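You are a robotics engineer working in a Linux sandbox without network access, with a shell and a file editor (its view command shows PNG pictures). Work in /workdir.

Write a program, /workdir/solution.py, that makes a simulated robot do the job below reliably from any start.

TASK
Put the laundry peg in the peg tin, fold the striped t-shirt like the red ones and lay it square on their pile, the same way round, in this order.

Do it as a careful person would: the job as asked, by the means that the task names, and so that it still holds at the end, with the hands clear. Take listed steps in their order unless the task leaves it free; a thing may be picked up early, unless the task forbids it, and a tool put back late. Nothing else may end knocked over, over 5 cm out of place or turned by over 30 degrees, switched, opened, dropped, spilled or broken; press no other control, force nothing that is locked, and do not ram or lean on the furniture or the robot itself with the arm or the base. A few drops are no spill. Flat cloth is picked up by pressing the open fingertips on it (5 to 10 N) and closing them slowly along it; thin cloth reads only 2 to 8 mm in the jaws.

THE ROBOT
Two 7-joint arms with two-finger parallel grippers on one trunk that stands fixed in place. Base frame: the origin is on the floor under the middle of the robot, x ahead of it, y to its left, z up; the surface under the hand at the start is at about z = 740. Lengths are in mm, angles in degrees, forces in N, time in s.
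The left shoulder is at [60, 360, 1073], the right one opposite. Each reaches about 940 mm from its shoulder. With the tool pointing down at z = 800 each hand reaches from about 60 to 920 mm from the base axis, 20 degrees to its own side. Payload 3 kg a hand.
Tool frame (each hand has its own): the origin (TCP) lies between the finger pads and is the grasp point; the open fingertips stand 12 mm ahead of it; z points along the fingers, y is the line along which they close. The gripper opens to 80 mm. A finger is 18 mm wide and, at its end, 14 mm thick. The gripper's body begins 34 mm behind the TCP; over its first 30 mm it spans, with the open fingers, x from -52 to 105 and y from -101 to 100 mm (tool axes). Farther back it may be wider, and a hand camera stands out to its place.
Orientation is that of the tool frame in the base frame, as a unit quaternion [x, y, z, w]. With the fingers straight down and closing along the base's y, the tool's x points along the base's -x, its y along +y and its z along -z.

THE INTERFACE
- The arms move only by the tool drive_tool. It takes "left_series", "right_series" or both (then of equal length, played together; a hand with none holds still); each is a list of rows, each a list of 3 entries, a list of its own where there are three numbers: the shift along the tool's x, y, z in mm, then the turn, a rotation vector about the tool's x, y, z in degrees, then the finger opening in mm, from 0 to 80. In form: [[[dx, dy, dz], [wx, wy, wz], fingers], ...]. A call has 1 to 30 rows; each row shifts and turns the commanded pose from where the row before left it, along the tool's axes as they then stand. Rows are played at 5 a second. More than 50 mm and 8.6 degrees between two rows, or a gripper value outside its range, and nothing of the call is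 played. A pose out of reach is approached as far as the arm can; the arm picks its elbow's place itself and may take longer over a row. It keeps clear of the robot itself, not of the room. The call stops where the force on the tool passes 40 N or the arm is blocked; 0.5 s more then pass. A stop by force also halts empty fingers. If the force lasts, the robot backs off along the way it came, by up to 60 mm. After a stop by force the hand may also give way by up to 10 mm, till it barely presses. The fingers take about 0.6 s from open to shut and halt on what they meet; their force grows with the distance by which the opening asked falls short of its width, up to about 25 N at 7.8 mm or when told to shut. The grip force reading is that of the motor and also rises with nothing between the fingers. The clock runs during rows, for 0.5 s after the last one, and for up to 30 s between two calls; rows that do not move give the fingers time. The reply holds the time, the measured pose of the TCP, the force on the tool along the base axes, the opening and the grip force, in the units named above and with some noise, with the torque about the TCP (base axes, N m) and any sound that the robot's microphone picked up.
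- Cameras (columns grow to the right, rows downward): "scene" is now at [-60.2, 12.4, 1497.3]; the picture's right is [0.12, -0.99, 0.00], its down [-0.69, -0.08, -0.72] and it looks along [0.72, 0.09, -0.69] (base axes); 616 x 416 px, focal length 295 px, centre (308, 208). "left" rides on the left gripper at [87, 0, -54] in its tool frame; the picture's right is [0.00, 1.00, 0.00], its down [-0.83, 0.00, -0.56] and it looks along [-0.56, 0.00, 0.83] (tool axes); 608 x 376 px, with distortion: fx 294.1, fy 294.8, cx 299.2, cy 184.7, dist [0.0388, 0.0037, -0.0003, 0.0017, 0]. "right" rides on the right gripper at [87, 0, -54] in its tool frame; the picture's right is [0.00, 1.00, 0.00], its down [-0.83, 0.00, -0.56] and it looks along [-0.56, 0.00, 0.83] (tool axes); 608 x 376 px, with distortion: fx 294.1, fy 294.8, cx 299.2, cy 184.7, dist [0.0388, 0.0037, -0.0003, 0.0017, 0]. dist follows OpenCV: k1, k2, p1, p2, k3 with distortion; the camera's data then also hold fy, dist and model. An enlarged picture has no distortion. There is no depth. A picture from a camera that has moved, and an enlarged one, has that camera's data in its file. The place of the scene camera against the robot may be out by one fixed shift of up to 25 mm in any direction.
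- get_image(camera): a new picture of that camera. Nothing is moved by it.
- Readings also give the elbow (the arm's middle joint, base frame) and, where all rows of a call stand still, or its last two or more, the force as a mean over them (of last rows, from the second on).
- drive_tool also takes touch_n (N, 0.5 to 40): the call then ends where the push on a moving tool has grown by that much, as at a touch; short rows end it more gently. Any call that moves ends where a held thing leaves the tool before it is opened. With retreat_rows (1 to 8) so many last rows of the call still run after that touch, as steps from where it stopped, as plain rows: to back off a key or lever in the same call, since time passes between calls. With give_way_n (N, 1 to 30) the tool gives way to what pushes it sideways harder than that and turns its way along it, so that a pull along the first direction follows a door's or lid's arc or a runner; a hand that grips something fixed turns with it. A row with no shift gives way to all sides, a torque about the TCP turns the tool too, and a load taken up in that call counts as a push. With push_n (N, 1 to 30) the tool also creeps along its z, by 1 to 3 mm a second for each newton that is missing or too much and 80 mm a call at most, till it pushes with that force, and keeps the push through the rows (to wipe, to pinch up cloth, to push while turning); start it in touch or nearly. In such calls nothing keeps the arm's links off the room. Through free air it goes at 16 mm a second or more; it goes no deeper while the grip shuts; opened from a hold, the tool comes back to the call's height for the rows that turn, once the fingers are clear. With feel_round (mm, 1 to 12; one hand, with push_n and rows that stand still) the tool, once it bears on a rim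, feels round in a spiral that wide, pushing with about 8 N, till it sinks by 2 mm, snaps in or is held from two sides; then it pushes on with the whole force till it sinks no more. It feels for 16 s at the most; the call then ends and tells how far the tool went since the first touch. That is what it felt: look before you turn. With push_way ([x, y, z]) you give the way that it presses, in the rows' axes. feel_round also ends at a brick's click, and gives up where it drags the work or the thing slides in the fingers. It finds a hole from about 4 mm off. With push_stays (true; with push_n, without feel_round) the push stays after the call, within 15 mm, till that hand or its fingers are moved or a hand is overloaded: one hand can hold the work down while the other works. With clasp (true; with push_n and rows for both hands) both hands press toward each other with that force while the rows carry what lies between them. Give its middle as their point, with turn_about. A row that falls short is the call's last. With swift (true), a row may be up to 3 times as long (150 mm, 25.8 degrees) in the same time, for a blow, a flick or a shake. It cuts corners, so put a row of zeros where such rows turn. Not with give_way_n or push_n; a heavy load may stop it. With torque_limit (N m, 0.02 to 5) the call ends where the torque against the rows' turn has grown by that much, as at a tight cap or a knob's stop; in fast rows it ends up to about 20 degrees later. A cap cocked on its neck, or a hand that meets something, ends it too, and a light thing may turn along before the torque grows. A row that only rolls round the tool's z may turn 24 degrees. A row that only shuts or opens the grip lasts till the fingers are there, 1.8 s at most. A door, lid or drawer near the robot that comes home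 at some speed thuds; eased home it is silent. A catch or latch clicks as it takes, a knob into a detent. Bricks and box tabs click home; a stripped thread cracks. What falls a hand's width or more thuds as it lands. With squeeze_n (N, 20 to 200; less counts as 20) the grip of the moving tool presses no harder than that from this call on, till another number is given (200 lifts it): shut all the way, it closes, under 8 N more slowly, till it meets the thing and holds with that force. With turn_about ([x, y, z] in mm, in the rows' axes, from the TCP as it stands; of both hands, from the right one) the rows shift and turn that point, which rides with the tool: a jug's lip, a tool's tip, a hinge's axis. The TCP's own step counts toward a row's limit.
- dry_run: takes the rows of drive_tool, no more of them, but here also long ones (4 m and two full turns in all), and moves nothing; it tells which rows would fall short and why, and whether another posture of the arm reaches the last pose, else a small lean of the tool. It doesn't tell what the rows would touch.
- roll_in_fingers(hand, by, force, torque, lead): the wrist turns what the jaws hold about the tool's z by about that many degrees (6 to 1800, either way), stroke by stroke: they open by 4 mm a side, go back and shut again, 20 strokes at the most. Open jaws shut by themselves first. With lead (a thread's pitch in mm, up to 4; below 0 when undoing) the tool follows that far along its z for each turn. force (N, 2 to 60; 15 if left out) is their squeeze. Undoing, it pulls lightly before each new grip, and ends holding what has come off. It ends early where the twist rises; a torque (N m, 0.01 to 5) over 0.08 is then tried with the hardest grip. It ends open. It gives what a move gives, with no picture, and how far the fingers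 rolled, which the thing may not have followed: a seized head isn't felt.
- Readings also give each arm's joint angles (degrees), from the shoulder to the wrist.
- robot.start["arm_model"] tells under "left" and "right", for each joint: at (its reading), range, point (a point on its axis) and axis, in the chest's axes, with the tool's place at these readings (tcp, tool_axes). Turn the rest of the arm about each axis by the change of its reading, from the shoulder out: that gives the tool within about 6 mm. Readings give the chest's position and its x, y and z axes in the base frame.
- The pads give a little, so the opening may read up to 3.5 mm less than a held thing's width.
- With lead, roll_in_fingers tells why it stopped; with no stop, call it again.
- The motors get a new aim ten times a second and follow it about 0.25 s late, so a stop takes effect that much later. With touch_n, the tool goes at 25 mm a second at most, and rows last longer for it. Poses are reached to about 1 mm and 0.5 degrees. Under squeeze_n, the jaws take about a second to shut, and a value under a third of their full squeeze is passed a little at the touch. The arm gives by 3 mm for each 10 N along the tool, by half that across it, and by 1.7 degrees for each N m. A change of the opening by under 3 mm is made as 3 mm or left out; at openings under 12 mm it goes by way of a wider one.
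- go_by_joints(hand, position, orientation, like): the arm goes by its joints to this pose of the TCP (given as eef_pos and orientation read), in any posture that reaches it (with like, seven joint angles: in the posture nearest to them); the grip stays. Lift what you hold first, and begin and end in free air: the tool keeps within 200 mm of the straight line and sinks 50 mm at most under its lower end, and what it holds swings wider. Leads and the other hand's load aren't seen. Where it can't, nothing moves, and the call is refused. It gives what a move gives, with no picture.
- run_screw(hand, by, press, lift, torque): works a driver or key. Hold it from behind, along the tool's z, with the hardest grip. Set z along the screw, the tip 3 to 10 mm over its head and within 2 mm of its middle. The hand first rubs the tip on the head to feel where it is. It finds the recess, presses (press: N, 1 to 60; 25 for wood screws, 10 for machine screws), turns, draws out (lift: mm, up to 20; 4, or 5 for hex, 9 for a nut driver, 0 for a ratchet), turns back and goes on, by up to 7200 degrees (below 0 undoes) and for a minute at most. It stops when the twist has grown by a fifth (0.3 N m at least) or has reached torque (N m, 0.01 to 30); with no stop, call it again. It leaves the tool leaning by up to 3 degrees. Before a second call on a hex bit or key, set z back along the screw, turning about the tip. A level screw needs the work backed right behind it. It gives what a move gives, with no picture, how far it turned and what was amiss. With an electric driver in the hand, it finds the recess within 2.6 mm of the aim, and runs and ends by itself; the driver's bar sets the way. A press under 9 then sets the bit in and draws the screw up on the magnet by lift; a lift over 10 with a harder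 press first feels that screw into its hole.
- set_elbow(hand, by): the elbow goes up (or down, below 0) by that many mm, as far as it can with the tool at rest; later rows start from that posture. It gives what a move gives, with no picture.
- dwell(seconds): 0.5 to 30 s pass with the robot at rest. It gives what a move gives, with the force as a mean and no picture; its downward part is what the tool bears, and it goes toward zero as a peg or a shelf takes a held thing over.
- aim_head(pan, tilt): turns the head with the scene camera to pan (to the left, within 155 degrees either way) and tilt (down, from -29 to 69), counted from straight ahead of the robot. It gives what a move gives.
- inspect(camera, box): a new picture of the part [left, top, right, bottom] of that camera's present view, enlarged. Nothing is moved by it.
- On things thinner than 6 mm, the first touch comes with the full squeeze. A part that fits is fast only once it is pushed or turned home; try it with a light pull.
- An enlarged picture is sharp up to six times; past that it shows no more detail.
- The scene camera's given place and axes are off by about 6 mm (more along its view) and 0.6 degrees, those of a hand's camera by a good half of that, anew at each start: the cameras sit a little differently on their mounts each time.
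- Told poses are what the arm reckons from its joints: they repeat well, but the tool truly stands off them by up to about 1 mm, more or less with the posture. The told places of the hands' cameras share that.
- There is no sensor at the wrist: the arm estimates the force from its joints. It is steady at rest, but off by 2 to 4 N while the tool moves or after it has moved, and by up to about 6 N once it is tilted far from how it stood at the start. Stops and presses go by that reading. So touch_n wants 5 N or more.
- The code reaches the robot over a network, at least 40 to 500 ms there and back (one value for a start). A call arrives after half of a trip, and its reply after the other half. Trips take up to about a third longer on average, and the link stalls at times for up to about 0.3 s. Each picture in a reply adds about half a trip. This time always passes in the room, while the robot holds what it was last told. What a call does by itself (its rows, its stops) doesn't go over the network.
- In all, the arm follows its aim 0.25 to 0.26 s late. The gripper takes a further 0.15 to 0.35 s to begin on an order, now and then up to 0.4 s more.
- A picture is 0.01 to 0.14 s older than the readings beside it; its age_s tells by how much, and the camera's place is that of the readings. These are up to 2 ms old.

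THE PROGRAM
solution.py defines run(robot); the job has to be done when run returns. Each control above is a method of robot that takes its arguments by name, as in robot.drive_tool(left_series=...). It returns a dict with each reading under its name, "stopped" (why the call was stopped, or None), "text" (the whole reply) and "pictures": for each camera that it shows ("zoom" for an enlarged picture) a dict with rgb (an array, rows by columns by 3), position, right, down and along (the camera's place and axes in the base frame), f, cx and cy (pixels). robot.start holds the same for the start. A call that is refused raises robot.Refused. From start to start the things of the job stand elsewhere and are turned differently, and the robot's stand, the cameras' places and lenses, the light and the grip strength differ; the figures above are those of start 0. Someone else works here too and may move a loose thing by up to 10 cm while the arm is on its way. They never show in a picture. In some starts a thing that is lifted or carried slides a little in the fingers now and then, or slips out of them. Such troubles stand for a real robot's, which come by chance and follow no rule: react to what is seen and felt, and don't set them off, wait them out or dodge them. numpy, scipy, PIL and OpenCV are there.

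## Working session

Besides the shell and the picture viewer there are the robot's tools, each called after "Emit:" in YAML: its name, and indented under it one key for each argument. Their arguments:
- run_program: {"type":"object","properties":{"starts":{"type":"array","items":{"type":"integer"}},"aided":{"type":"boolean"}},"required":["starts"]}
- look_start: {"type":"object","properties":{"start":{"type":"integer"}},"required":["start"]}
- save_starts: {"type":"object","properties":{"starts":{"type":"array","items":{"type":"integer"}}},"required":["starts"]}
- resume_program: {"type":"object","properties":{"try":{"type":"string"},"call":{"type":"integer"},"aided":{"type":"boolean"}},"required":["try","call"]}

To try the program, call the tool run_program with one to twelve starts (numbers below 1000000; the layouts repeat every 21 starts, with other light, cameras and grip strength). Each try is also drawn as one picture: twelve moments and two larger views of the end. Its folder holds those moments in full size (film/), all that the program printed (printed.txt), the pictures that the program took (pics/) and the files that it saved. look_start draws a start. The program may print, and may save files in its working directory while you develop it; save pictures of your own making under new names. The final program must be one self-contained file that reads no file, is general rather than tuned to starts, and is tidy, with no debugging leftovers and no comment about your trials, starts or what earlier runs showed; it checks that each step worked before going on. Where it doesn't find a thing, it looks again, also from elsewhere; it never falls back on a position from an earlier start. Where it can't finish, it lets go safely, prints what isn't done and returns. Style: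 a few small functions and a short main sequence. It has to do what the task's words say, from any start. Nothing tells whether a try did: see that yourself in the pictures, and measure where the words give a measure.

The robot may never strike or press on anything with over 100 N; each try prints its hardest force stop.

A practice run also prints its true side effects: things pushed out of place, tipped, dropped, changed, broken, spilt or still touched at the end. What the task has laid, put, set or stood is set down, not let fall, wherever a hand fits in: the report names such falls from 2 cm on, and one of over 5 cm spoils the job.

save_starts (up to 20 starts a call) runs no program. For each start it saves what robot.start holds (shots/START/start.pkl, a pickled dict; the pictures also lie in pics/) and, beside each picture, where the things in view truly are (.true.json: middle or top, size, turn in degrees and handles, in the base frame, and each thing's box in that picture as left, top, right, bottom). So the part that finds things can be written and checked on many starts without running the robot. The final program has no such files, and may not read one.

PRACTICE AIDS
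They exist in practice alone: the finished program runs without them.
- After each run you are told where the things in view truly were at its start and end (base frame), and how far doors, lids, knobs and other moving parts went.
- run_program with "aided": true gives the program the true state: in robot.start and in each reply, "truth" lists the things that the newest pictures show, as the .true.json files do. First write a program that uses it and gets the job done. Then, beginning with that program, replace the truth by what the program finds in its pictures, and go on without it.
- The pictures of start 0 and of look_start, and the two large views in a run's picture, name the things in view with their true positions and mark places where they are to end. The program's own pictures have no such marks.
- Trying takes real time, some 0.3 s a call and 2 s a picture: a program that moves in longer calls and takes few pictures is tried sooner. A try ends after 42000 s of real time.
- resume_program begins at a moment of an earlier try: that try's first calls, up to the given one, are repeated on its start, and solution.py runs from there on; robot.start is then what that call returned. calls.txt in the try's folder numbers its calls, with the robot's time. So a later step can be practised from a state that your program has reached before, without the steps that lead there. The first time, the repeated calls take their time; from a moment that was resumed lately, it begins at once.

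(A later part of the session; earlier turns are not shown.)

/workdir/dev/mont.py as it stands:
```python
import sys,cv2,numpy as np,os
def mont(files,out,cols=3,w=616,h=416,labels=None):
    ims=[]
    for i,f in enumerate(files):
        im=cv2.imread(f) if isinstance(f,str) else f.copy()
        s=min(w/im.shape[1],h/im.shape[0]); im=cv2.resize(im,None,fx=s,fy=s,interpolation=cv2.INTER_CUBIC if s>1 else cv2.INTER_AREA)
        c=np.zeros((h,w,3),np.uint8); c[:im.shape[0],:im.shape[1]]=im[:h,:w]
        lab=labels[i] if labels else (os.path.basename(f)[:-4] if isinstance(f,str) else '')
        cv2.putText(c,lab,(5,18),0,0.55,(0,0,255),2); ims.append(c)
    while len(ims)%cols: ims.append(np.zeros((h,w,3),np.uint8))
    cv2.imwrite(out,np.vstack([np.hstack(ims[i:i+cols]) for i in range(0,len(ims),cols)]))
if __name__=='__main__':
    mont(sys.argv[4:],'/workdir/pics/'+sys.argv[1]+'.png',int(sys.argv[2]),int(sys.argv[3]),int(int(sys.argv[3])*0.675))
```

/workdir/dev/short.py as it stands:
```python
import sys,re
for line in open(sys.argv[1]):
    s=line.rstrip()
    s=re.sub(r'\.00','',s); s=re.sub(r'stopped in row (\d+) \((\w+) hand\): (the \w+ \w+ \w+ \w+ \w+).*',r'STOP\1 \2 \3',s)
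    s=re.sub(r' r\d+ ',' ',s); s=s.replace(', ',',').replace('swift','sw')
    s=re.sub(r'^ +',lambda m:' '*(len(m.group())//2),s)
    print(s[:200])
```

Emit:
run_program:
  starts: [0,2,15,7,1,3,4,5,6,8,9,10]
  aided: true

```text
start 0: the program ran to its end; ended at 33 s after 20 calls; force stops 0; side effects: none; picture: runs/014_start0/film.png
truly, at the start (base frame, mm): laundry peg middle [622.0, -131.0, 748.0], turned -34.0 degrees; tin top [740.0, 400.0, 744.0], turned 0.0 degrees; striped t-shirt middle [801.0, 102.0, 762.0], its own corners (two of the hem, then the upper outer ends) [[752.0, 74.0, 743.0], [804.0, 108.0, 742.0], [839.0, 43.0, 741.0], [747.0, 212.0, 742.0]], the middle of its top edge [843.0, 141.0, 742.0], 22% lying open; folded red t-shirt middle [763.0, -341.0, 771.0], turned -64.0 degrees; folded red t-shirt middle [760.0, -341.0, 750.0], turned -67.0 degrees; peg tin middle [740.0, 400.0, 757.0], turned 0.0 degrees
truly, at the end (base frame, mm): laundry peg middle [624.0, -128.0, 748.0], turned -32.0 degrees; tin top [740.0, 400.0, 744.0], turned 0.0 degrees; striped t-shirt middle [801.0, 102.0, 762.0], its own corners (two of the hem, then the upper outer ends) [[752.0, 74.0, 743.0], [804.0, 108.0, 742.0], [839.0, 43.0, 741.0], [747.0, 212.0, 742.0]], the middle of its top edge [843.0, 141.0, 742.0], 22% lying open; folded red t-shirt middle [744.0, -338.0, 771.0], turned -63.0 degrees; folded red t-shirt middle [743.0, -340.0, 750.0], turned -65.0 degrees; peg tin middle [740.0, 400.0, 757.0], turned 0.0 degrees
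pile [ 753. -341.  223.  182.   27.]
wanted [ 640. -290.] 26.56505012512207 pile [ 644. -293.  222.  181.   26.]
F [0.8, 0.2, 0.5]
F [-2.3, -3.3, 9.8]
pile [ 736. -341.  208.  183.   30.]
sim time 32.3

start 2: the program ran to its end; ended at 30 s after 20 calls; force stops 0; side effects: none; picture: runs/014_start2/film.png
truly, at the start (base frame, mm): laundry peg middle [671.0, -228.0, 748.0], turned -78.0 degrees; tin top [740.0, 250.0, 744.0], turned 0.0 degrees; striped t-shirt middle [708.0, -57.0, 762.0], its own corners (two of the hem, then the upper outer ends) [[653.0, -63.0, 743.0], [714.0, -53.0, 742.0], [720.0, -126.0, 741.0], [703.0, 66.0, 742.0]], the middle of its top edge [763.0, -39.0, 742.0], 22% lying open; peg tin middle [740.0, 250.0, 757.0], turned 0.0 degrees; folded red t-shirt middle [773.0, -421.0, 771.0], turned -74.0 degrees; folded red t-shirt middle [771.0, -413.0, 750.0], turned -77.0 degrees
truly, at the end (base frame, mm): laundry peg middle [686.0, -286.0, 748.0], turned -77.0 degrees; tin top [740.0, 250.0, 744.0], turned 0.0 degrees; striped t-shirt middle [708.0, -57.0, 762.0], its own corners (two of the hem, then the upper outer ends) [[653.0, -63.0, 743.0], [714.0, -53.0, 742.0], [720.0, -126.0, 741.0], [703.0, 66.0, 742.0]], the middle of its top edge [763.0, -39.0, 742.0], 22% lying open; folded red t-shirt middle [756.0, -405.0, 771.0], turned -74.0 degrees; folded red t-shirt middle [759.0, -400.0, 750.0], turned -77.0 degrees; peg tin middle [740.0, 250.0, 757.0], turned 0.0 degrees
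pile [ 770. -423.  217.  176.   16.]
wanted [ 640. -330.] 16.113418579101562 pile [ 663. -348.  234.  217.   16.]
F [-1.4, 9.1, 21.4]
F [-5.5, -2.9, 6.3]
pile [ 748. -410.  207.  171.   17.]
sim time 30.2

start 15: the program ran to its end; ended at 22 s after 14 calls; force stops 1, the hardest at 40 N; side effects: yd pile was pushed out of place; picture: runs/014_start15/film.png
truly, at the start (base frame, mm): laundry peg middle [836.0, -242.0, 748.0], turned 15.0 degrees; tin top [740.0, 300.0, 744.0], turned 0.0 degrees; striped t-shirt middle [737.0, -70.0, 762.0], its own corners (two of the hem, then the upper outer ends) [[698.0, -109.0, 743.0], [739.0, -63.0, 742.0], [789.0, -117.0, 741.0], [657.0, 23.0, 742.0]], the middle of its top edge [768.0, -21.0, 742.0], 22% lying open; folded red t-shirt middle [798.0, -439.0, 771.0], turned -78.0 degrees; folded red t-shirt middle [797.0, -430.0, 750.0], turned -81.0 degrees; peg tin middle [740.0, 300.0, 757.0], turned 0.0 degrees
truly, at the end (base frame, mm): laundry peg middle [836.0, -242.0, 748.0], turned 15.0 degrees; tin top [740.0, 300.0, 744.0], turned 0.0 degrees; striped t-shirt middle [737.0, -70.0, 762.0], its own corners (two of the hem, then the upper outer ends) [[698.0, -109.0, 743.0], [739.0, -63.0, 742.0], [789.0, -117.0, 741.0], [657.0, 23.0, 742.0]], the middle of its top edge [768.0, -21.0, 742.0], 22% lying open; folded red t-shirt middle [659.0, -389.0, 750.0], turned -79.0 degrees; folded red t-shirt middle [659.0, -397.0, 771.0], turned -76.0 degrees; peg tin middle [740.0, 300.0, 757.0], turned 0.0 degrees
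pile [ 793. -440.  224.  182.   12.]
wanted [ 640. -360.] 15 pile [ 646. -365.  222.  182.   15.]
  ~~~~~~~~~^^^^^^^^^^^^^^^^^^^^^^^^^^^^^^^^^^^^^^^^^^^^^^^^^^^^^^^^^^^^^^^^^^^^
  File "solution.py", line 1007, in push_pile
    arms.move({'right': [a, aim(centre, toward, 0), aim(centre + by * way(toward), toward + turn, 0)]}, step=22)
    ~~~~~~~~~^^^^^^^^^^^^^^^^^^^^^^^^^^^^^^^^^^^^^^^^^^^^^^^^^^^^^^^^^^^^^^^^^^^^^^^^^^^^^^^^^^^^^^^^^^^^^^^^^^^
  File "solution.py", line 468, in move
    raise Trouble(stopped)
<run_path>.Trouble: stopped in row 8 (right hand): the force on the tool passed its limit at 40 N (the readings are from after the stop); the commanded pose is now the measured one

sim time 21.4

start 7: the program ran to its end; ended at 26 s after 17 calls; force stops 1, the hardest at 40 N; side effects: none; picture: runs/014_start7/film.png
truly, at the start (base frame, mm): laundry peg middle [664.0, -202.0, 748.0], turned -179.0 degrees; tin top [740.0, 350.0, 744.0], turned 0.0 degrees; striped t-shirt middle [735.0, 8.0, 762.0], its own corners (two of the hem, then the upper outer ends) [[693.0, -28.0, 743.0], [737.0, 15.0, 742.0], [784.0, -41.0, 741.0], [659.0, 106.0, 741.0]], the middle of its top edge [768.0, 55.0, 742.0], 22% lying open; peg tin middle [740.0, 350.0, 757.0], turned 0.0 degrees; folded red t-shirt middle [741.0, -358.0, 771.0], turned -84.0 degrees; folded red t-shirt middle [741.0, -352.0, 750.0], turned -87.0 degrees
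truly, at the end (base frame, mm): laundry peg middle [678.0, -269.0, 748.0], turned -179.0 degrees; tin top [740.0, 350.0, 744.0], turned 0.0 degrees; striped t-shirt middle [735.0, 8.0, 762.0], its own corners (two of the hem, then the upper outer ends) [[693.0, -28.0, 743.0], [737.0, 15.0, 742.0], [784.0, -41.0, 741.0], [659.0, 106.0, 741.0]], the middle of its top edge [768.0, 55.0, 742.0], 22% lying open; folded red t-shirt middle [697.0, -346.0, 771.0], turned -84.0 degrees; folded red t-shirt middle [710.0, -367.0, 750.0], turned -92.0 degrees; peg tin middle [740.0, 350.0, 757.0], turned 0.0 degrees
pile [ 734. -353.  220.  180.    6.]
wanted [ 640. -320.] 15 pile [ 656. -320.  234.  193.    9.]
F [0.4, 0.9, 0.8]
sh_pile(arms, c, 115, home.angle, v)
    ~~~~~~~~~^^^^^^^^^^^^^^^^^^^^^^^^^^^^^
  File "solution.py", line 1007, in push_pile
    arms.move({'right': [a, aim(centre, toward, 0), aim(centre + by * way(toward), toward + turn, 0)]}, step=22)
    ~~~~~~~~~^^^^^^^^^^^^^^^^^^^^^^^^^^^^^^^^^^^^^^^^^^^^^^^^^^^^^^^^^^^^^^^^^^^^^^^^^^^^^^^^^^^^^^^^^^^^^^^^^^^
  File "solution.py", line 468, in move
    raise Trouble(stopped)
<run_path>.Trouble: stopped in row 8 (right hand): the force on the tool passed its limit at 40 N (the readings are from after the stop); the commanded pose is now the measured one

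sim time 26.1

start 1: the program ran to its end; ended at 144 s after 68 calls; force stops 0; side effects: none; picture: runs/014_start1/film.png
truly, at the start (base frame, mm): laundry peg middle [690.0, -282.0, 748.0], turned -3.0 degrees; tin top [740.0, 250.0, 744.0], turned 0.0 degrees; striped t-shirt middle [721.0, -50.0, 762.0], its own corners (two of the hem, then the upper outer ends) [[670.0, -72.0, 743.0], [725.0, -44.0, 742.0], [752.0, -112.0, 741.0], [679.0, 66.0, 742.0]], the middle of its top edge [767.0, -15.0, 742.0], 22% lying open; peg tin middle [740.0, 250.0, 757.0], turned 0.0 degrees; folded red t-shirt middle [835.0, -435.0, 771.0], turned -78.0 degrees; folded red t-shirt middle [834.0, -426.0, 750.0], turned -80.0 degrees
truly, at the end (base frame, mm): laundry peg middle [690.0, -282.0, 748.0], turned -3.0 degrees; tin top [740.0, 250.0, 744.0], turned 0.0 degrees; striped t-shirt middle [721.0, -50.0, 762.0], its own corners (two of the hem, then the upper outer ends) [[670.0, -72.0, 743.0], [725.0, -44.0, 742.0], [752.0, -112.0, 741.0], [679.0, 66.0, 742.0]], the middle of its top edge [767.0, -15.0, 742.0], 22% lying open; folded red t-shirt middle [835.0, -435.0, 771.0], turned -78.0 degrees; folded red t-shirt middle [834.0, -426.0, 750.0], turned -80.0 degrees; peg tin middle [740.0, 250.0, 757.0], turned 0.0 degrees
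0 0
fold -115 right . . 85/0 . .
fold 0 right . . 65/3 . .
fold 20 left . . . . .
fold 80 left . . . . .
carry -100 right . 100/4 . . . .
carry -100 left . . . . . .
carry 60 right . . . . . .
carry 60 left . . . . . .
sim time 143.9

start 3: the program ran to its end; ended at 142 s after 68 calls; force stops 0; side effects: none; picture: runs/014_start3/film.png
truly, at the start (base frame, mm): laundry peg middle [604.0, -82.0, 748.0], turned 130.0 degrees; tin top [740.0, 350.0, 744.0], turned 0.0 degrees; striped t-shirt middle [737.0, 79.0, 762.0], its own corners (two of the hem, then the upper outer ends) [[695.0, 44.0, 743.0], [740.0, 86.0, 742.0], [785.0, 28.0, 741.0], [665.0, 179.0, 742.0]], the middle of its top edge [773.0, 125.0, 742.0], 22% lying open; peg tin middle [740.0, 350.0, 757.0], turned 0.0 degrees
truly, at the end (base frame, mm): laundry peg middle [604.0, -82.0, 748.0], turned 130.0 degrees; tin top [740.0, 350.0, 744.0], turned 0.0 degrees; striped t-shirt middle [737.0, 79.0, 762.0], its own corners (two of the hem, then the upper outer ends) [[695.0, 44.0, 743.0], [740.0, 86.0, 742.0], [785.0, 28.0, 741.0], [665.0, 179.0, 742.0]], the middle of its top edge [773.0, 125.0, 742.0], 22% lying open; folded red t-shirt middle [869.0, -389.0, 771.0], turned -118.0 degrees; folded red t-shirt middle [868.0, -380.0, 750.0], turned -121.0 degrees
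0 30
fold -115 right . . . . .
fold 0 right . . . . .
fold 20 left . . . . .
fold 80 left . . . . .
carry -100 right . 136/6 . . . .
carry -100 left . . . . . .
carry 60 right 81/0 236/20 . . . .
carry 60 left . 56/0 . . . .
sim time 141.9

start 4: the program ran to its end; ended at 123 s after 59 calls; force stops 0; side effects: none; picture: runs/014_start4/film.png
truly, at the start (base frame, mm): laundry peg middle [663.0, -196.0, 748.0], turned -82.0 degrees; tin top [740.0, 350.0, 744.0], turned 0.0 degrees; striped t-shirt middle [689.0, 44.0, 762.0], its own corners (two of the hem, then the upper outer ends) [[636.0, 29.0, 743.0], [694.0, 49.0, 742.0], [711.0, -22.0, 741.0], [664.0, 165.0, 742.0]], the middle of its top edge [740.0, 72.0, 742.0], 22% lying open; folded red t-shirt middle [688.0, -373.0, 771.0], turned -90.0 degrees; folded red t-shirt middle [686.0, -371.0, 750.0], turned -92.0 degrees; peg tin middle [740.0, 350.0, 757.0], turned 0.0 degrees
truly, at the end (base frame, mm): laundry peg middle [663.0, -196.0, 748.0], turned -82.0 degrees; tin top [740.0, 350.0, 744.0], turned 0.0 degrees; striped t-shirt middle [689.0, 44.0, 762.0], its own corners (two of the hem, then the upper outer ends) [[636.0, 29.0, 743.0], [694.0, 49.0, 742.0], [711.0, -22.0, 741.0], [664.0, 165.0, 742.0]], the middle of its top edge [740.0, 72.0, 742.0], 22% lying open; folded red t-shirt middle [688.0, -373.0, 771.0], turned -90.0 degrees; folded red t-shirt middle [686.0, -371.0, 750.0], turned -92.0 degrees
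-30 -30
fold -115 right . . 126/0 158/4 218/14
fold 0 right . 51/0 173/7 187/14 233/27
fold 20 left STOP
fold 80 left 19/0 . 4/0 . 35/1
carry -100 right . 182/10 155/38 . . .
carry -100 left STOP
carry 60 right . 180/16 . . . .
carry 60 left . 16/0 . . . .
sim time 123.1

start 5: the program ran to its end; ended at 134 s after 64 calls; force stops 0; side effects: none; picture: runs/014_start5/film.png
truly, at the start (base frame, mm): laundry peg middle [833.0, -294.0, 748.0], turned 168.0 degrees; tin top [790.0, 200.0, 744.0], turned 0.0 degrees; striped t-shirt middle [782.0, -70.0, 762.0], its own corners (two of the hem, then the upper outer ends) [[728.0, -84.0, 743.0], [787.0, -65.0, 742.0], [804.0, -136.0, 741.0], [758.0, 51.0, 742.0]], the middle of its top edge [833.0, -43.0, 742.0], 22% lying open; peg tin middle [790.0, 200.0, 757.0], turned 0.0 degrees; folded red t-shirt middle [788.0, -536.0, 771.0], turned -81.0 degrees; folded red t-shirt middle [788.0, -527.0, 750.0], turned -83.0 degrees
truly, at the end (base frame, mm): laundry peg middle [833.0, -294.0, 748.0], turned 168.0 degrees; tin top [790.0, 200.0, 744.0], turned 0.0 degrees; striped t-shirt middle [782.0, -70.0, 762.0], its own corners (two of the hem, then the upper outer ends) [[728.0, -84.0, 743.0], [787.0, -65.0, 742.0], [804.0, -136.0, 741.0], [758.0, 51.0, 742.0]], the middle of its top edge [833.0, -43.0, 742.0], 22% lying open; folded red t-shirt middle [788.0, -536.0, 771.0], turned -81.0 degrees; folded red t-shirt middle [788.0, -527.0, 750.0], turned -83.0 degrees; peg tin middle [790.0, 200.0, 757.0], turned 0.0 degrees
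-30 0
fold -115 right . . 123/0 . .
fold 0 right . . . . 101/12
fold 20 left STOP
fold 80 left . . . . .
carry -100 right . . . . . .
carry -100 left . . . . . .
carry 60 right . 12/1 . . . .
carry 60 left . . . . . .
sim time 134.0

start 6: the program ran to its end; ended at 152 s after 68 calls; force stops 0; side effects: none; picture: runs/014_start6/film.png
truly, at the start (base frame, mm): laundry peg middle [717.0, -52.0, 748.0], turned 0.0 degrees; tin top [790.0, 400.0, 744.0], turned 0.0 degrees; striped t-shirt middle [731.0, 33.0, 763.0], its own corners (two of the hem, then the upper outer ends) [[673.0, 31.0, 742.0], [737.0, 36.0, 742.0], [735.0, -38.0, 751.0], [736.0, 156.0, 741.0]], the middle of its top edge [787.0, 46.0, 742.0], 22% lying open; peg tin middle [790.0, 400.0, 757.0], turned 0.0 degrees; folded red t-shirt middle [754.0, -358.0, 771.0], turned -104.0 degrees; folded red t-shirt middle [752.0, -356.0, 750.0], turned -107.0 degrees
truly, at the end (base frame, mm): laundry peg middle [717.0, -52.0, 748.0], turned 0.0 degrees; tin top [790.0, 400.0, 744.0], turned 0.0 degrees; striped t-shirt middle [731.0, 33.0, 763.0], its own corners (two of the hem, then the upper outer ends) [[673.0, 31.0, 742.0], [737.0, 36.0, 742.0], [735.0, -38.0, 751.0], [736.0, 156.0, 741.0]], the middle of its top edge [787.0, 46.0, 742.0], 22% lying open; folded red t-shirt middle [754.0, -358.0, 771.0], turned -104.0 degrees; folded red t-shirt middle [752.0, -356.0, 750.0], turned -107.0 degrees
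-30 30
fold -115 right . 26/0 128/0 150/4 .
fold 0 right . . . . .
fold 20 left . . . . .
fold 80 left . . . . .
carry -100 right 12/0 203/11 . . . .
carry -100 left . . . . . .
carry 60 right 100/0 242/20 99/25 . . .
carry 60 left . 56/0 . . . .
sim time 151.6

start 8: the program ran to its end; ended at 96 s after 53 calls; force stops 0; side effects: none; picture: runs/014_start8/film.png
truly, at the start (base frame, mm): laundry peg middle [830.0, -319.0, 748.0], turned -166.0 degrees; tin top [740.0, 150.0, 744.0], turned 0.0 degrees; striped t-shirt middle [753.0, -155.0, 762.0], its own corners (two of the hem, then the upper outer ends) [[704.0, -183.0, 743.0], [756.0, -149.0, 742.0], [790.0, -214.0, 741.0], [699.0, -44.0, 742.0]], the middle of its top edge [795.0, -117.0, 742.0], 22% lying open; peg tin middle [740.0, 150.0, 757.0], turned 0.0 degrees
truly, at the end (base frame, mm): laundry peg middle [830.0, -319.0, 748.0], turned -166.0 degrees; tin top [740.0, 150.0, 744.0], turned 0.0 degrees; striped t-shirt middle [753.0, -155.0, 762.0], its own corners (two of the hem, then the upper outer ends) [[704.0, -183.0, 743.0], [756.0, -149.0, 742.0], [790.0, -214.0, 741.0], [699.0, -44.0, 742.0]], the middle of its top edge [795.0, -117.0, 742.0], 22% lying open; folded red t-shirt middle [774.0, -601.0, 771.0], turned -56.0 degrees; peg tin middle [740.0, 150.0, 757.0], turned 0.0 degrees
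-30 60
fold -115 right . 83/0 150/0 195/5 273/13
fold 0 right STOP
fold 20 left STOP
fold 80 left STOP
carry -100 right . . . . . .
carry -100 left . . . . . .
carry 60 right . 138/12 . . . .
carry 60 left . . . . . .
sim time 96.2

start 9: the program ran to its end; ended at 144 s after 68 calls; force stops 0; side effects: none; picture: runs/014_start9/film.png
truly, at the start (base frame, mm): laundry peg middle [794.0, -301.0, 748.0], turned -29.0 degrees; tin top [740.0, 250.0, 744.0], turned 0.0 degrees; striped t-shirt middle [702.0, -75.0, 762.0], its own corners (two of the hem, then the upper outer ends) [[653.0, -102.0, 743.0], [706.0, -69.0, 742.0], [739.0, -135.0, 741.0], [652.0, 37.0, 742.0]], the middle of its top edge [746.0, -38.0, 742.0], 22% lying open; peg tin middle [740.0, 250.0, 757.0], turned 0.0 degrees
truly, at the end (base frame, mm): laundry peg middle [794.0, -301.0, 748.0], turned -29.0 degrees; tin top [740.0, 250.0, 744.0], turned 0.0 degrees; striped t-shirt middle [702.0, -75.0, 762.0], its own corners (two of the hem, then the upper outer ends) [[653.0, -102.0, 743.0], [706.0, -69.0, 742.0], [739.0, -135.0, 741.0], [652.0, 37.0, 742.0]], the middle of its top edge [746.0, -38.0, 742.0], 22% lying open; folded red t-shirt middle [759.0, -486.0, 771.0], turned -69.0 degrees; folded red t-shirt middle [756.0, -482.0, 750.0], turned -72.0 degrees; peg tin middle [740.0, 250.0, 757.0], turned 0.0 degrees
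-15 15
fold -115 right . . 113/0 . .
fold 0 right . . . . 52/5
fold 20 left . . . . .
fold 80 left . . . . .
carry -100 right . 199/12 . . . .
carry -100 left . . . . . .
carry 60 right 86/0 236/20 8/2 . . .
carry 60 left . 86/0 . . . .
sim time 143.8

start 10: the program ran to its end; ended at 129 s after 68 calls; force stops 0; side effects: none; picture: runs/014_start10/film.png
truly, at the start (base frame, mm): laundry peg middle [578.0, -136.0, 748.0], turned 104.0 degrees; tin top [740.0, 300.0, 744.0], turned 0.0 degrees; striped t-shirt middle [762.0, -1.0, 762.0], its own corners (two of the hem, then the upper outer ends) [[725.0, -42.0, 743.0], [763.0, 6.0, 742.0], [817.0, -44.0, 741.0], [675.0, 87.0, 742.0]], the middle of its top edge [790.0, 50.0, 742.0], 22% lying open; peg tin middle [740.0, 300.0, 757.0], turned 0.0 degrees
truly, at the end (base frame, mm): laundry peg middle [578.0, -136.0, 748.0], turned 104.0 degrees; tin top [740.0, 300.0, 744.0], turned 0.0 degrees; striped t-shirt middle [762.0, -1.0, 762.0], its own corners (two of the hem, then the upper outer ends) [[725.0, -42.0, 743.0], [763.0, 6.0, 742.0], [817.0, -44.0, 741.0], [675.0, 87.0, 742.0]], the middle of its top edge [790.0, 50.0, 742.0], 22% lying open; folded red t-shirt middle [842.0, -395.0, 771.0], turned -92.0 degrees; folded red t-shirt middle [841.0, -394.0, 750.0], turned -95.0 degrees; peg tin middle [740.0, 300.0, 757.0], turned 0.0 degrees
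-15 45
fold -115 right . . 120/0 107/3 .
fold 0 right . . . . 32/0
fold 20 left . . . . .
fold 80 left . . . . .
carry -100 right . . . . . .
carry -100 left . . . . . .
carry 60 right . . . . . .
carry 60 left . . . . . .
sim time 129.0
```

```bash
cd /workdir && python3 dev/mont.py m1 4 400 runs/014_start2/v0[345]*.png runs/014_start7/v0[34]*.png runs/014_start15/v0[34]*.png runs/014_start0/v05*.png; for s in 2 7 15 0; do python3 dev/short.py runs/014_start$s/log.txt | grep "^ *#" | tail -11 | cut -c1-130; echo; done
```

```text
#8 t11.2 push_n R[769,-422,788] F[-3,1,9] w80.0 g0
#9 t13.4 push_n R[644,-332,787] F[5,-4,17] w80.0 g0
#10 t14.8 R[640,-331,886] F[0,0,0] w80.0 g0
 #11 t16.1 sw L[470,424,1020] F[-2,0,1] w80.0 g0 R[629,-329,1070] F[-1,1,1] w80.0 g0
#13 t18.8 sw R[627,-216,789] F[0,-1,1] w80.0 g0
#14 t21.2 R[662,-330,770] F[-1,9,21] w80.0 g0
#15 t22.5 R[653,-321,868] F[1,0,0] w80.0 g0
#16 t25.2 sw R[541,-488,789] F[2,0,0] w80.0 g0
#17 t27.4 R[643,-458,762] F[-6,-3,6] w80.0 g0
#18 t28.8 R[621,-465,876] F[1,-1,0] w80.0 g0
 #19 t30.2 sw L[470,424,1020] F[-2,-1,-1] w80.0 g0 R[641,-456,911] F[0,1,0] w80.0 g0

 #5 t6.7 sw L[470,450,1020] F[0,1,0] w80.0 g0 R[733,-357,1070] F[0,0,0] w80.0 g0
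#7 t9.1 R[733,-352,802] F[0,0,0] w80.0 g0
#8 t10.4 push_n R[733,-352,788] F[-2,1,9] w80.0 g0
#9 t12.0 push_n R[645,-321,788] F[9,-2,16] w80.0 g0
#10 t13.4 R[641,-321,890] F[-1,-2,1] w80.0 g0
 #11 t14.8 sw L[469,450,1020] F[0,0,0] w80.0 g0 R[630,-320,1070] F[0,1,0] w80.0 g0
#13 t17.4 sw R[634,-187,789] F[2,-2,0] w80.0 g0
#14 t19.4 R[653,-254,759] F[0,1,1] w80.0 g0
#15 t20.8 R[649,-230,878] F[1,-1,0] w80.0 g0
#16 t24.0 sw R[508,-380,790] F[-1,-1,-1] w80.0 g0
#17 t26.1 R[578,-374,760] F[0,-1,0] w80.0 g0 STOP8 right the force on the tool passed

#1 t1.6 sw L[380,520,1100] F[0,0,0] w80.0 g0 R[379,-520,1100] F[-1,1,-1] w80.0 g0
#3 t4.5 sw L[470,450,1020] F[-1,0,0] w80.0 g0 R[603,0,1205] F[0,1,1] w80.0 g0
 #5 t7.0 sw L[470,450,1020] F[-1,0,1] w80.0 g0 R[767,-430,1074] F[0,0,0] w80.0 g0
#7 t9.5 R[794,-438,801] F[0,2,0] w80.0 g0
#8 t11.0 push_n R[794,-439,788] F[2,-1,3] w80.0 g0
#9 t13.5 push_n R[645,-363,787] F[8,-5,18] w80.0 g0
#10 t15.0 R[640,-360,886] F[-1,0,-1] w80.0 g0
 #11 t16.3 sw L[470,450,1020] F[-1,0,0] w80.0 g0 R[630,-360,1071] F[-1,1,2] w80.0 g0
#13 t19.2 sw R[609,-234,789] F[0,1,-1] w80.0 g0
#14 t21.4 R[629,-294,762] F[-2,0,-2] w80.0 g0 STOP8 right the force on the tool passed

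#8 t11.5 push_n R[753,-341,787] F[2,1,3] w79.9 g0
#9 t13.7 push_n R[645,-292,787] F[9,-3,17] w79.0 g0
#10 t15.2 R[641,-289,889] F[1,2,0] w79.9 g0
 #11 t16.5 sw L[470,474,1020] F[0,1,2] w79.9 g0 R[628,-290,1070] F[-2,2,1] w79.9 g0
#13 t19.6 sw R[584,-170,789] F[1,0,1] w79.9 g0
#14 t22.1 R[634,-276,759] F[1,0,0] w79.9 g0
#15 t23.7 R[623,-253,879] F[3,0,0] w79.9 g0
#16 t27.1 sw R[545,-445,789] F[3,1,1] w79.9 g0
#17 t29.4 R[634,-400,762] F[-2,-3,10] w79.9 g0
#18 t30.9 R[615,-409,876] F[3,1,-2] w79.9 g0
 #19 t32.3 sw L[470,474,1020] F[0,-1,0] w79.9 g0 R[635,-397,906] F[2,-1,-2] w79.9 g0
```

View /workdir/pics/m1.png

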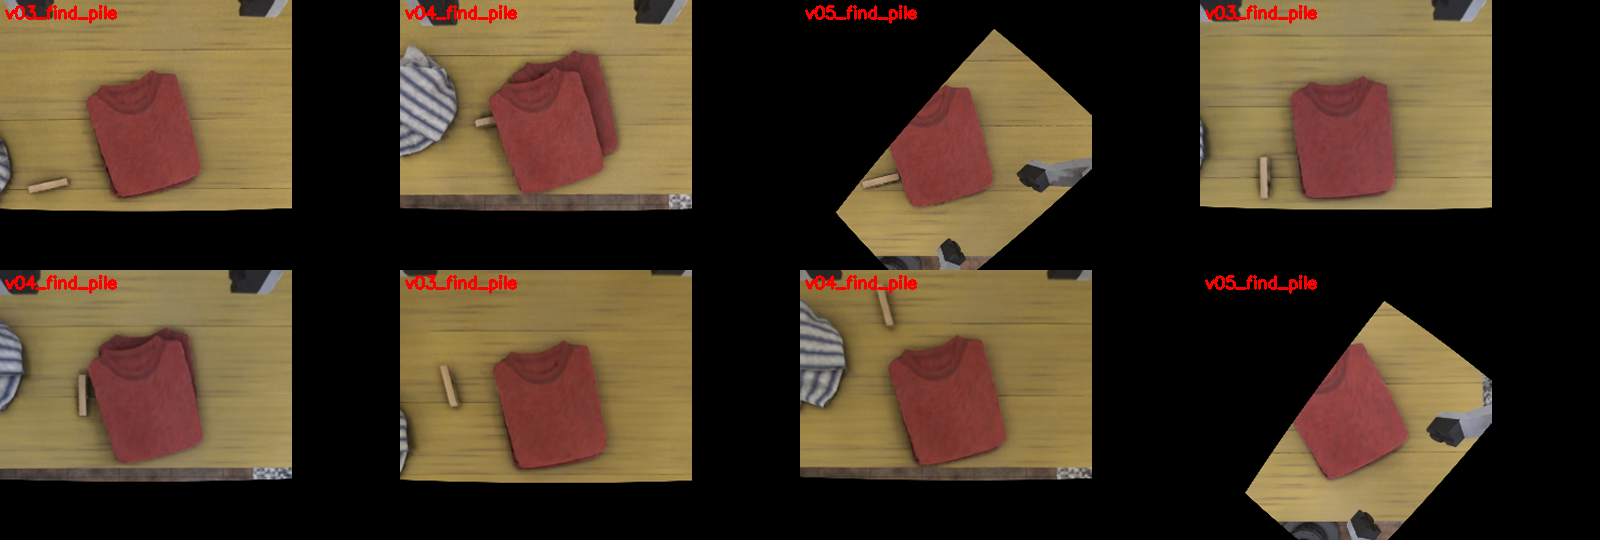

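View /workdir/runs/014_start15/film.png

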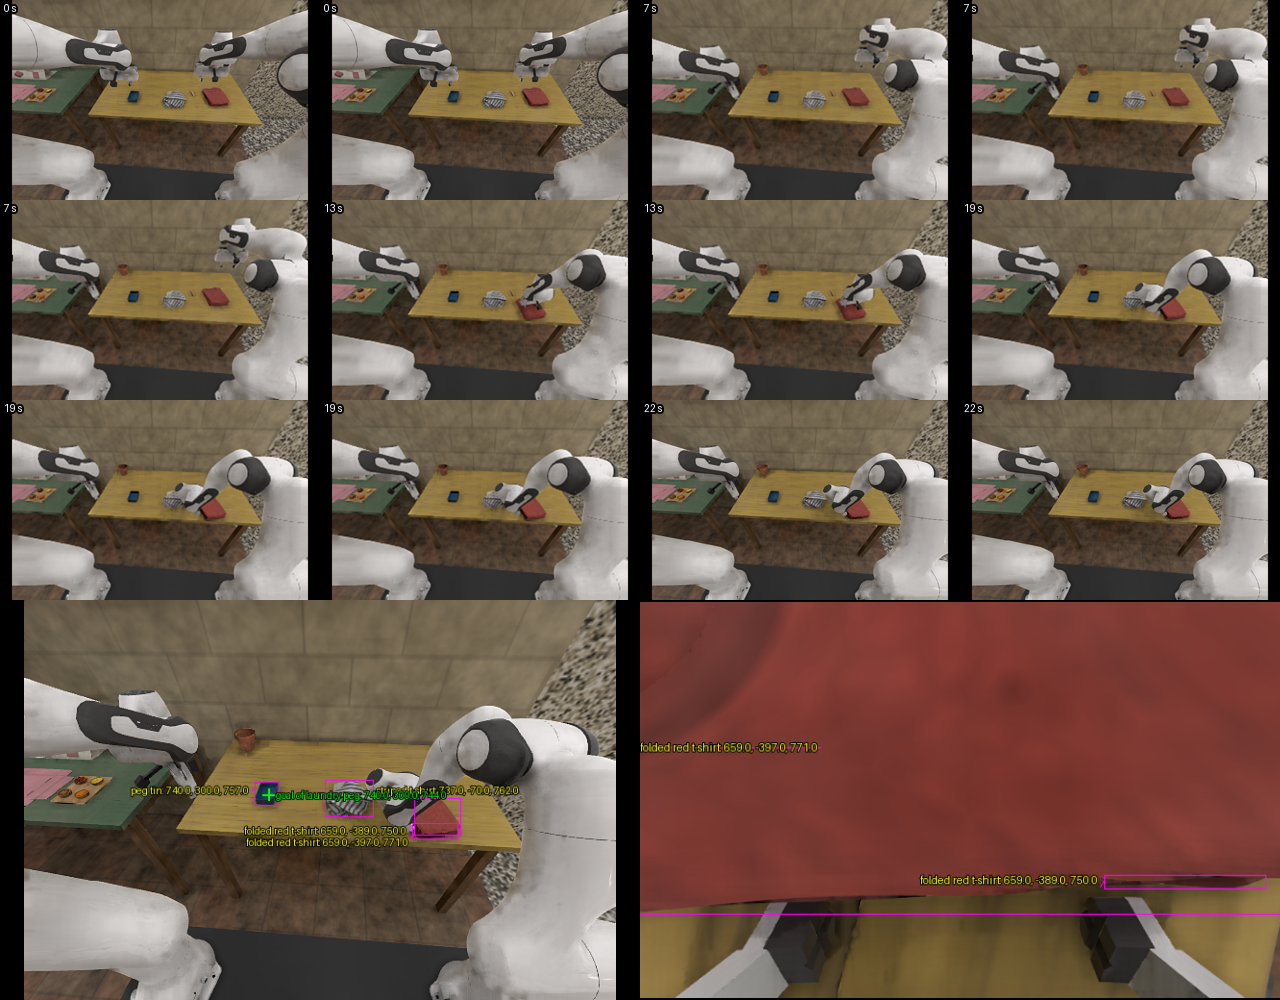

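```bash
cd /workdir && ls && wc -l src/*.py && cat src/a_head.py src/c_move.py
```

```text
__pycache__
dev
pics
runs
shots
solution.py
src
src_A
src_C
src_D
start0
   41 src/a_head.py
  297 src/b_see.py
  162 src/c_move.py
  470 src/d_job.py
  970 total
"""Put the peg in the tin, then fold the striped t-shirt and lay it on the pile of red ones.

Lengths are in mm and angles in degrees, in the robot's base frame. Places on the shirt are
given as (u, v): u across from its centre line, v from the hem toward the collar.
"""
from collections import namedtuple

import cv2
import numpy as np
from scipy.spatial.transform import Rotation

TABLE = 740.0                      # height of the table top
TIPS = 12.0                        # the fingertips stand this far ahead of the TCP
SIDE = {'left': 1, 'right': -1}
OTHER = {'left': 'right', 'right': 'left'}
CAMERA = np.array([87.0, 0.0, -54.0])
HALF_OUTLINE = [(0, 0), (160, 0), (158, 258), (203, 250), (247, 328), (147, 397), (55, 440), (0, 428)]
OUTLINE = np.array(HALF_OUTLINE + [(-u, v) for u, v in HALF_OUTLINE[-2:0:-1]], float)
YOKE = 325.0                       # the shirt is plain from here to the collar


class Trouble(Exception):
    """A step did not work."""


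def unit(v):
    return np.asarray(v, float) / (np.linalg.norm(v) + 1e-9)


def heading(v):
    return np.degrees(np.arctan2(v[1], v[0]))


def way(angle):
    return np.array([np.cos(np.radians(angle)), np.sin(np.radians(angle))])


def wrap(angle, period=360):
    return (angle + period / 2) % period - period / 2


# ---------------------------------------------------------------- moving

Aim = namedtuple('Aim', 'place turn opening', defaults=[None])


def shoulder(hand):
    return np.array([60.0, 360.0 * SIDE[hand], 1073.0])


def outward(hand, place):
    return heading(np.asarray(place)[:2] - shoulder(hand)[:2])


def tilt(lean, toward):
    return Rotation.from_rotvec(lean * np.append(way(toward - 90), 0), degrees=True)


def upright(yaw, lean=0.0, toward=0.0):
    """Fingers down and closing across the heading yaw, then leant with their tips toward another heading."""
    return tilt(lean, toward) * Rotation.from_euler('z', yaw, degrees=True) * Rotation.from_quat([0, 1, 0, 0])


def stretch(hand, aim):
    """How far the wrist is from the shoulder; the arm is straight at about 715."""
    fingers = aim.turn.apply([0, 0, 1])
    d = aim.place - 207 * fingers - shoulder(hand)
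    return np.hypot(d @ fingers, np.linalg.norm(d - (d @ fingers) * fingers) - 88)


def first_in_reach(hand, aims, limit):
    aims = list(aims)
    return next((a for a in aims if stretch(hand, a) < limit), None) or min(aims, key=lambda a: stretch(hand, a))


def in_air(hand, place, yaw, opening=None, most=75):
    """The hand at this place, leaning outward no more than the reach asks for."""
    place = np.array(place, float)
    return first_in_reach(hand, (Aim(place, upright(yaw, lean, outward(hand, place)), opening)
                                 for lean in range(0, most + 1, 3)), 690)


def on_table(hand, spot, yaw):
    """The hand with both fingertips level on the table: it turns off the yaw asked if leaning isn't enough."""
    place, out = np.append(spot, TABLE + TIPS), outward(hand, spot)
    yaws = [out + np.clip(wrap(yaw - out), -limit, limit) for limit in range(180, -1, -10)]
    return first_in_reach(hand, (Aim(place, upright(yaw, lean, yaw + np.clip(wrap(out - yaw), -10, 10)))
                                 for yaw in yaws for lean in range(0, 21, 2)), 704)


TURN_FAR, TURN_NEAR = -30, 30


def close_together(far, spots, z):
    """Both hands at these spots, leaning away from each other; the far one has its camera toward the other."""
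    near, side = OTHER[far], SIDE[far]
    axis = heading(spots[far] - spots[near])
    aims = {}
    for hand, yaw, apart in ((far, axis + TURN_FAR * side, -20), (near, axis + TURN_NEAR * side, 20)):
        place = np.append(spots[hand], z)
        aims[hand] = first_in_reach(hand, (Aim(place, tilt(lean, outward(hand, place)) * upright(yaw, apart, yaw))
                                           for lean in range(0, 76, 2)), 700)
    return aims


def farthest_x(hand, y, radius):
    return shoulder(hand)[0] + np.sqrt(radius ** 2 - (y - shoulder(hand)[1]) ** 2)


def raised(aim, by, opening=None):
    return Aim(aim.place + [0, 0, by], aim.turn, opening)


def looking_at(hand, spot, height, yaw=0.0):
    """The hand with its camera this high over the table and looking down at the spot."""
    def aim(lean):
        turn = upright(yaw, -lean, yaw)
        ray = turn.apply([-0.40, 0, 0.92])
        return Aim(np.append(spot, TABLE) + ray * height / ray[2] - turn.apply(CAMERA), turn, 80)
    return first_in_reach(hand, map(aim, np.arange(min(15, (height - 170) / 20), -31, -3)), 690)


class Arms:
    def __init__(self, robot):
        self.robot, self.readings = robot, dict(robot.start)
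        self.opening = {hand: 80.0 for hand in SIDE}
        self.camera = robot.start['pictures']['scene']

    def call(self, control, **arguments):
        reply = getattr(self.robot, control)(**arguments)
        self.readings.update(reply)
        return reply

    def now(self, hand):
        return Aim(np.array(self.readings[hand + '_eef_pos']), Rotation.from_quat(self.readings[hand + '_orientation']))

    def width(self, hand):
        return self.readings[hand + '_width']

    def holds(self, hand):
        return self.opening[hand] == 0 and self.width(hand) > 0.9

    def move(self, paths, step=47.0, rest=0, **options):
        """Take the hands together through their aims. Returns whether a touch that was asked for ended it."""
        paths = {hand: [path] if isinstance(path, Aim) else path for hand, path in paths.items()}
        at, rows = {hand: self.now(hand) for hand in paths}, {hand: [] for hand in paths}
        swing = 17.0 if step > 50 else 8.4
        for leg in range(max(map(len, paths.values()))):
            to = {hand: path[min(leg, len(path) - 1)] for hand, path in paths.items()}
            shift = {hand: to[hand].place - at[hand].place for hand in paths}
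            turn = {hand: (at[hand].turn.inv() * to[hand].turn).as_rotvec(degrees=True) for hand in paths}
            count = int(max(max(np.linalg.norm(shift[h]) / step, np.linalg.norm(turn[h]) / swing) for h in paths)) + 1
            for hand in paths:
                if to[hand].opening is not None:
                    self.opening[hand] = float(to[hand].opening)
                for row in range(count):
                    axes = at[hand].turn * Rotation.from_rotvec(turn[hand] * row / count, degrees=True)
                    rows[hand].append([axes.inv().apply(shift[hand] / count).tolist(),
                                       (turn[hand] / count).tolist(), self.opening[hand]])
            at = to
        for hand in paths:
            rows[hand] += [[[0, 0, 0], [0, 0, 0], self.opening[hand]]] * rest
        if step > 50:
            options['swift'] = True
        for first in range(0, len(rows[next(iter(rows))]), 30):
            stopped = self.call('drive_tool', **{h + '_series': r[first:first + 30] for h, r in rows.items()},
                                **options)['stopped']
            if stopped and 'touch_n' in options and 'asked' in stopped:
                return True
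            if stopped:
                raise Trouble(stopped)
        return False

    def travel(self, paths):
        """A brisk move through free air."""
        self.move(paths, step=95.0, rest=1)

    def carry(self, paths, **options):
        """A move that checks that every hand that was shut still holds something afterwards."""
        touched = self.move(paths, **options)
        if any(self.opening[hand] == 0 and not self.holds(hand) for hand in paths):
            raise Trouble('it slipped out of the fingers')
        return touched

    def pinch(self, aims, opening, height=10, shift=(0, 0)):
        """Press the open fingertips on cloth that is about this high at most, and shut them along it."""
        self.move({hand: [raised(aim, height + z, opening) for z in (65, 65, 25, 0)] for hand, aim in aims.items()}, step=95)
        paths = {hand: [self.now(hand)] * (3 + int(height / 5)) for hand in aims}
        for path in paths.values():
            path.append(Aim(path[0].place + np.append(shift, 0), path[0].turn, 0))
        self.carry(paths, push_n=7)

    def picture(self, camera):
        return self.call('get_image', camera=camera)['pictures'][camera]

    def scene(self, corners):
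        """The scene camera's enlarged picture of the room between these points."""
        col, row = project(self.camera, corners)
        rows, cols = self.camera['rgb'].shape[:2]
        box = np.clip([col.min(), row.min(), col.max(), row.max()], 0, [cols, rows] * 2)
        return self.call('inspect', camera='scene', box=box.astype(int).tolist())['pictures']['zoom']
```

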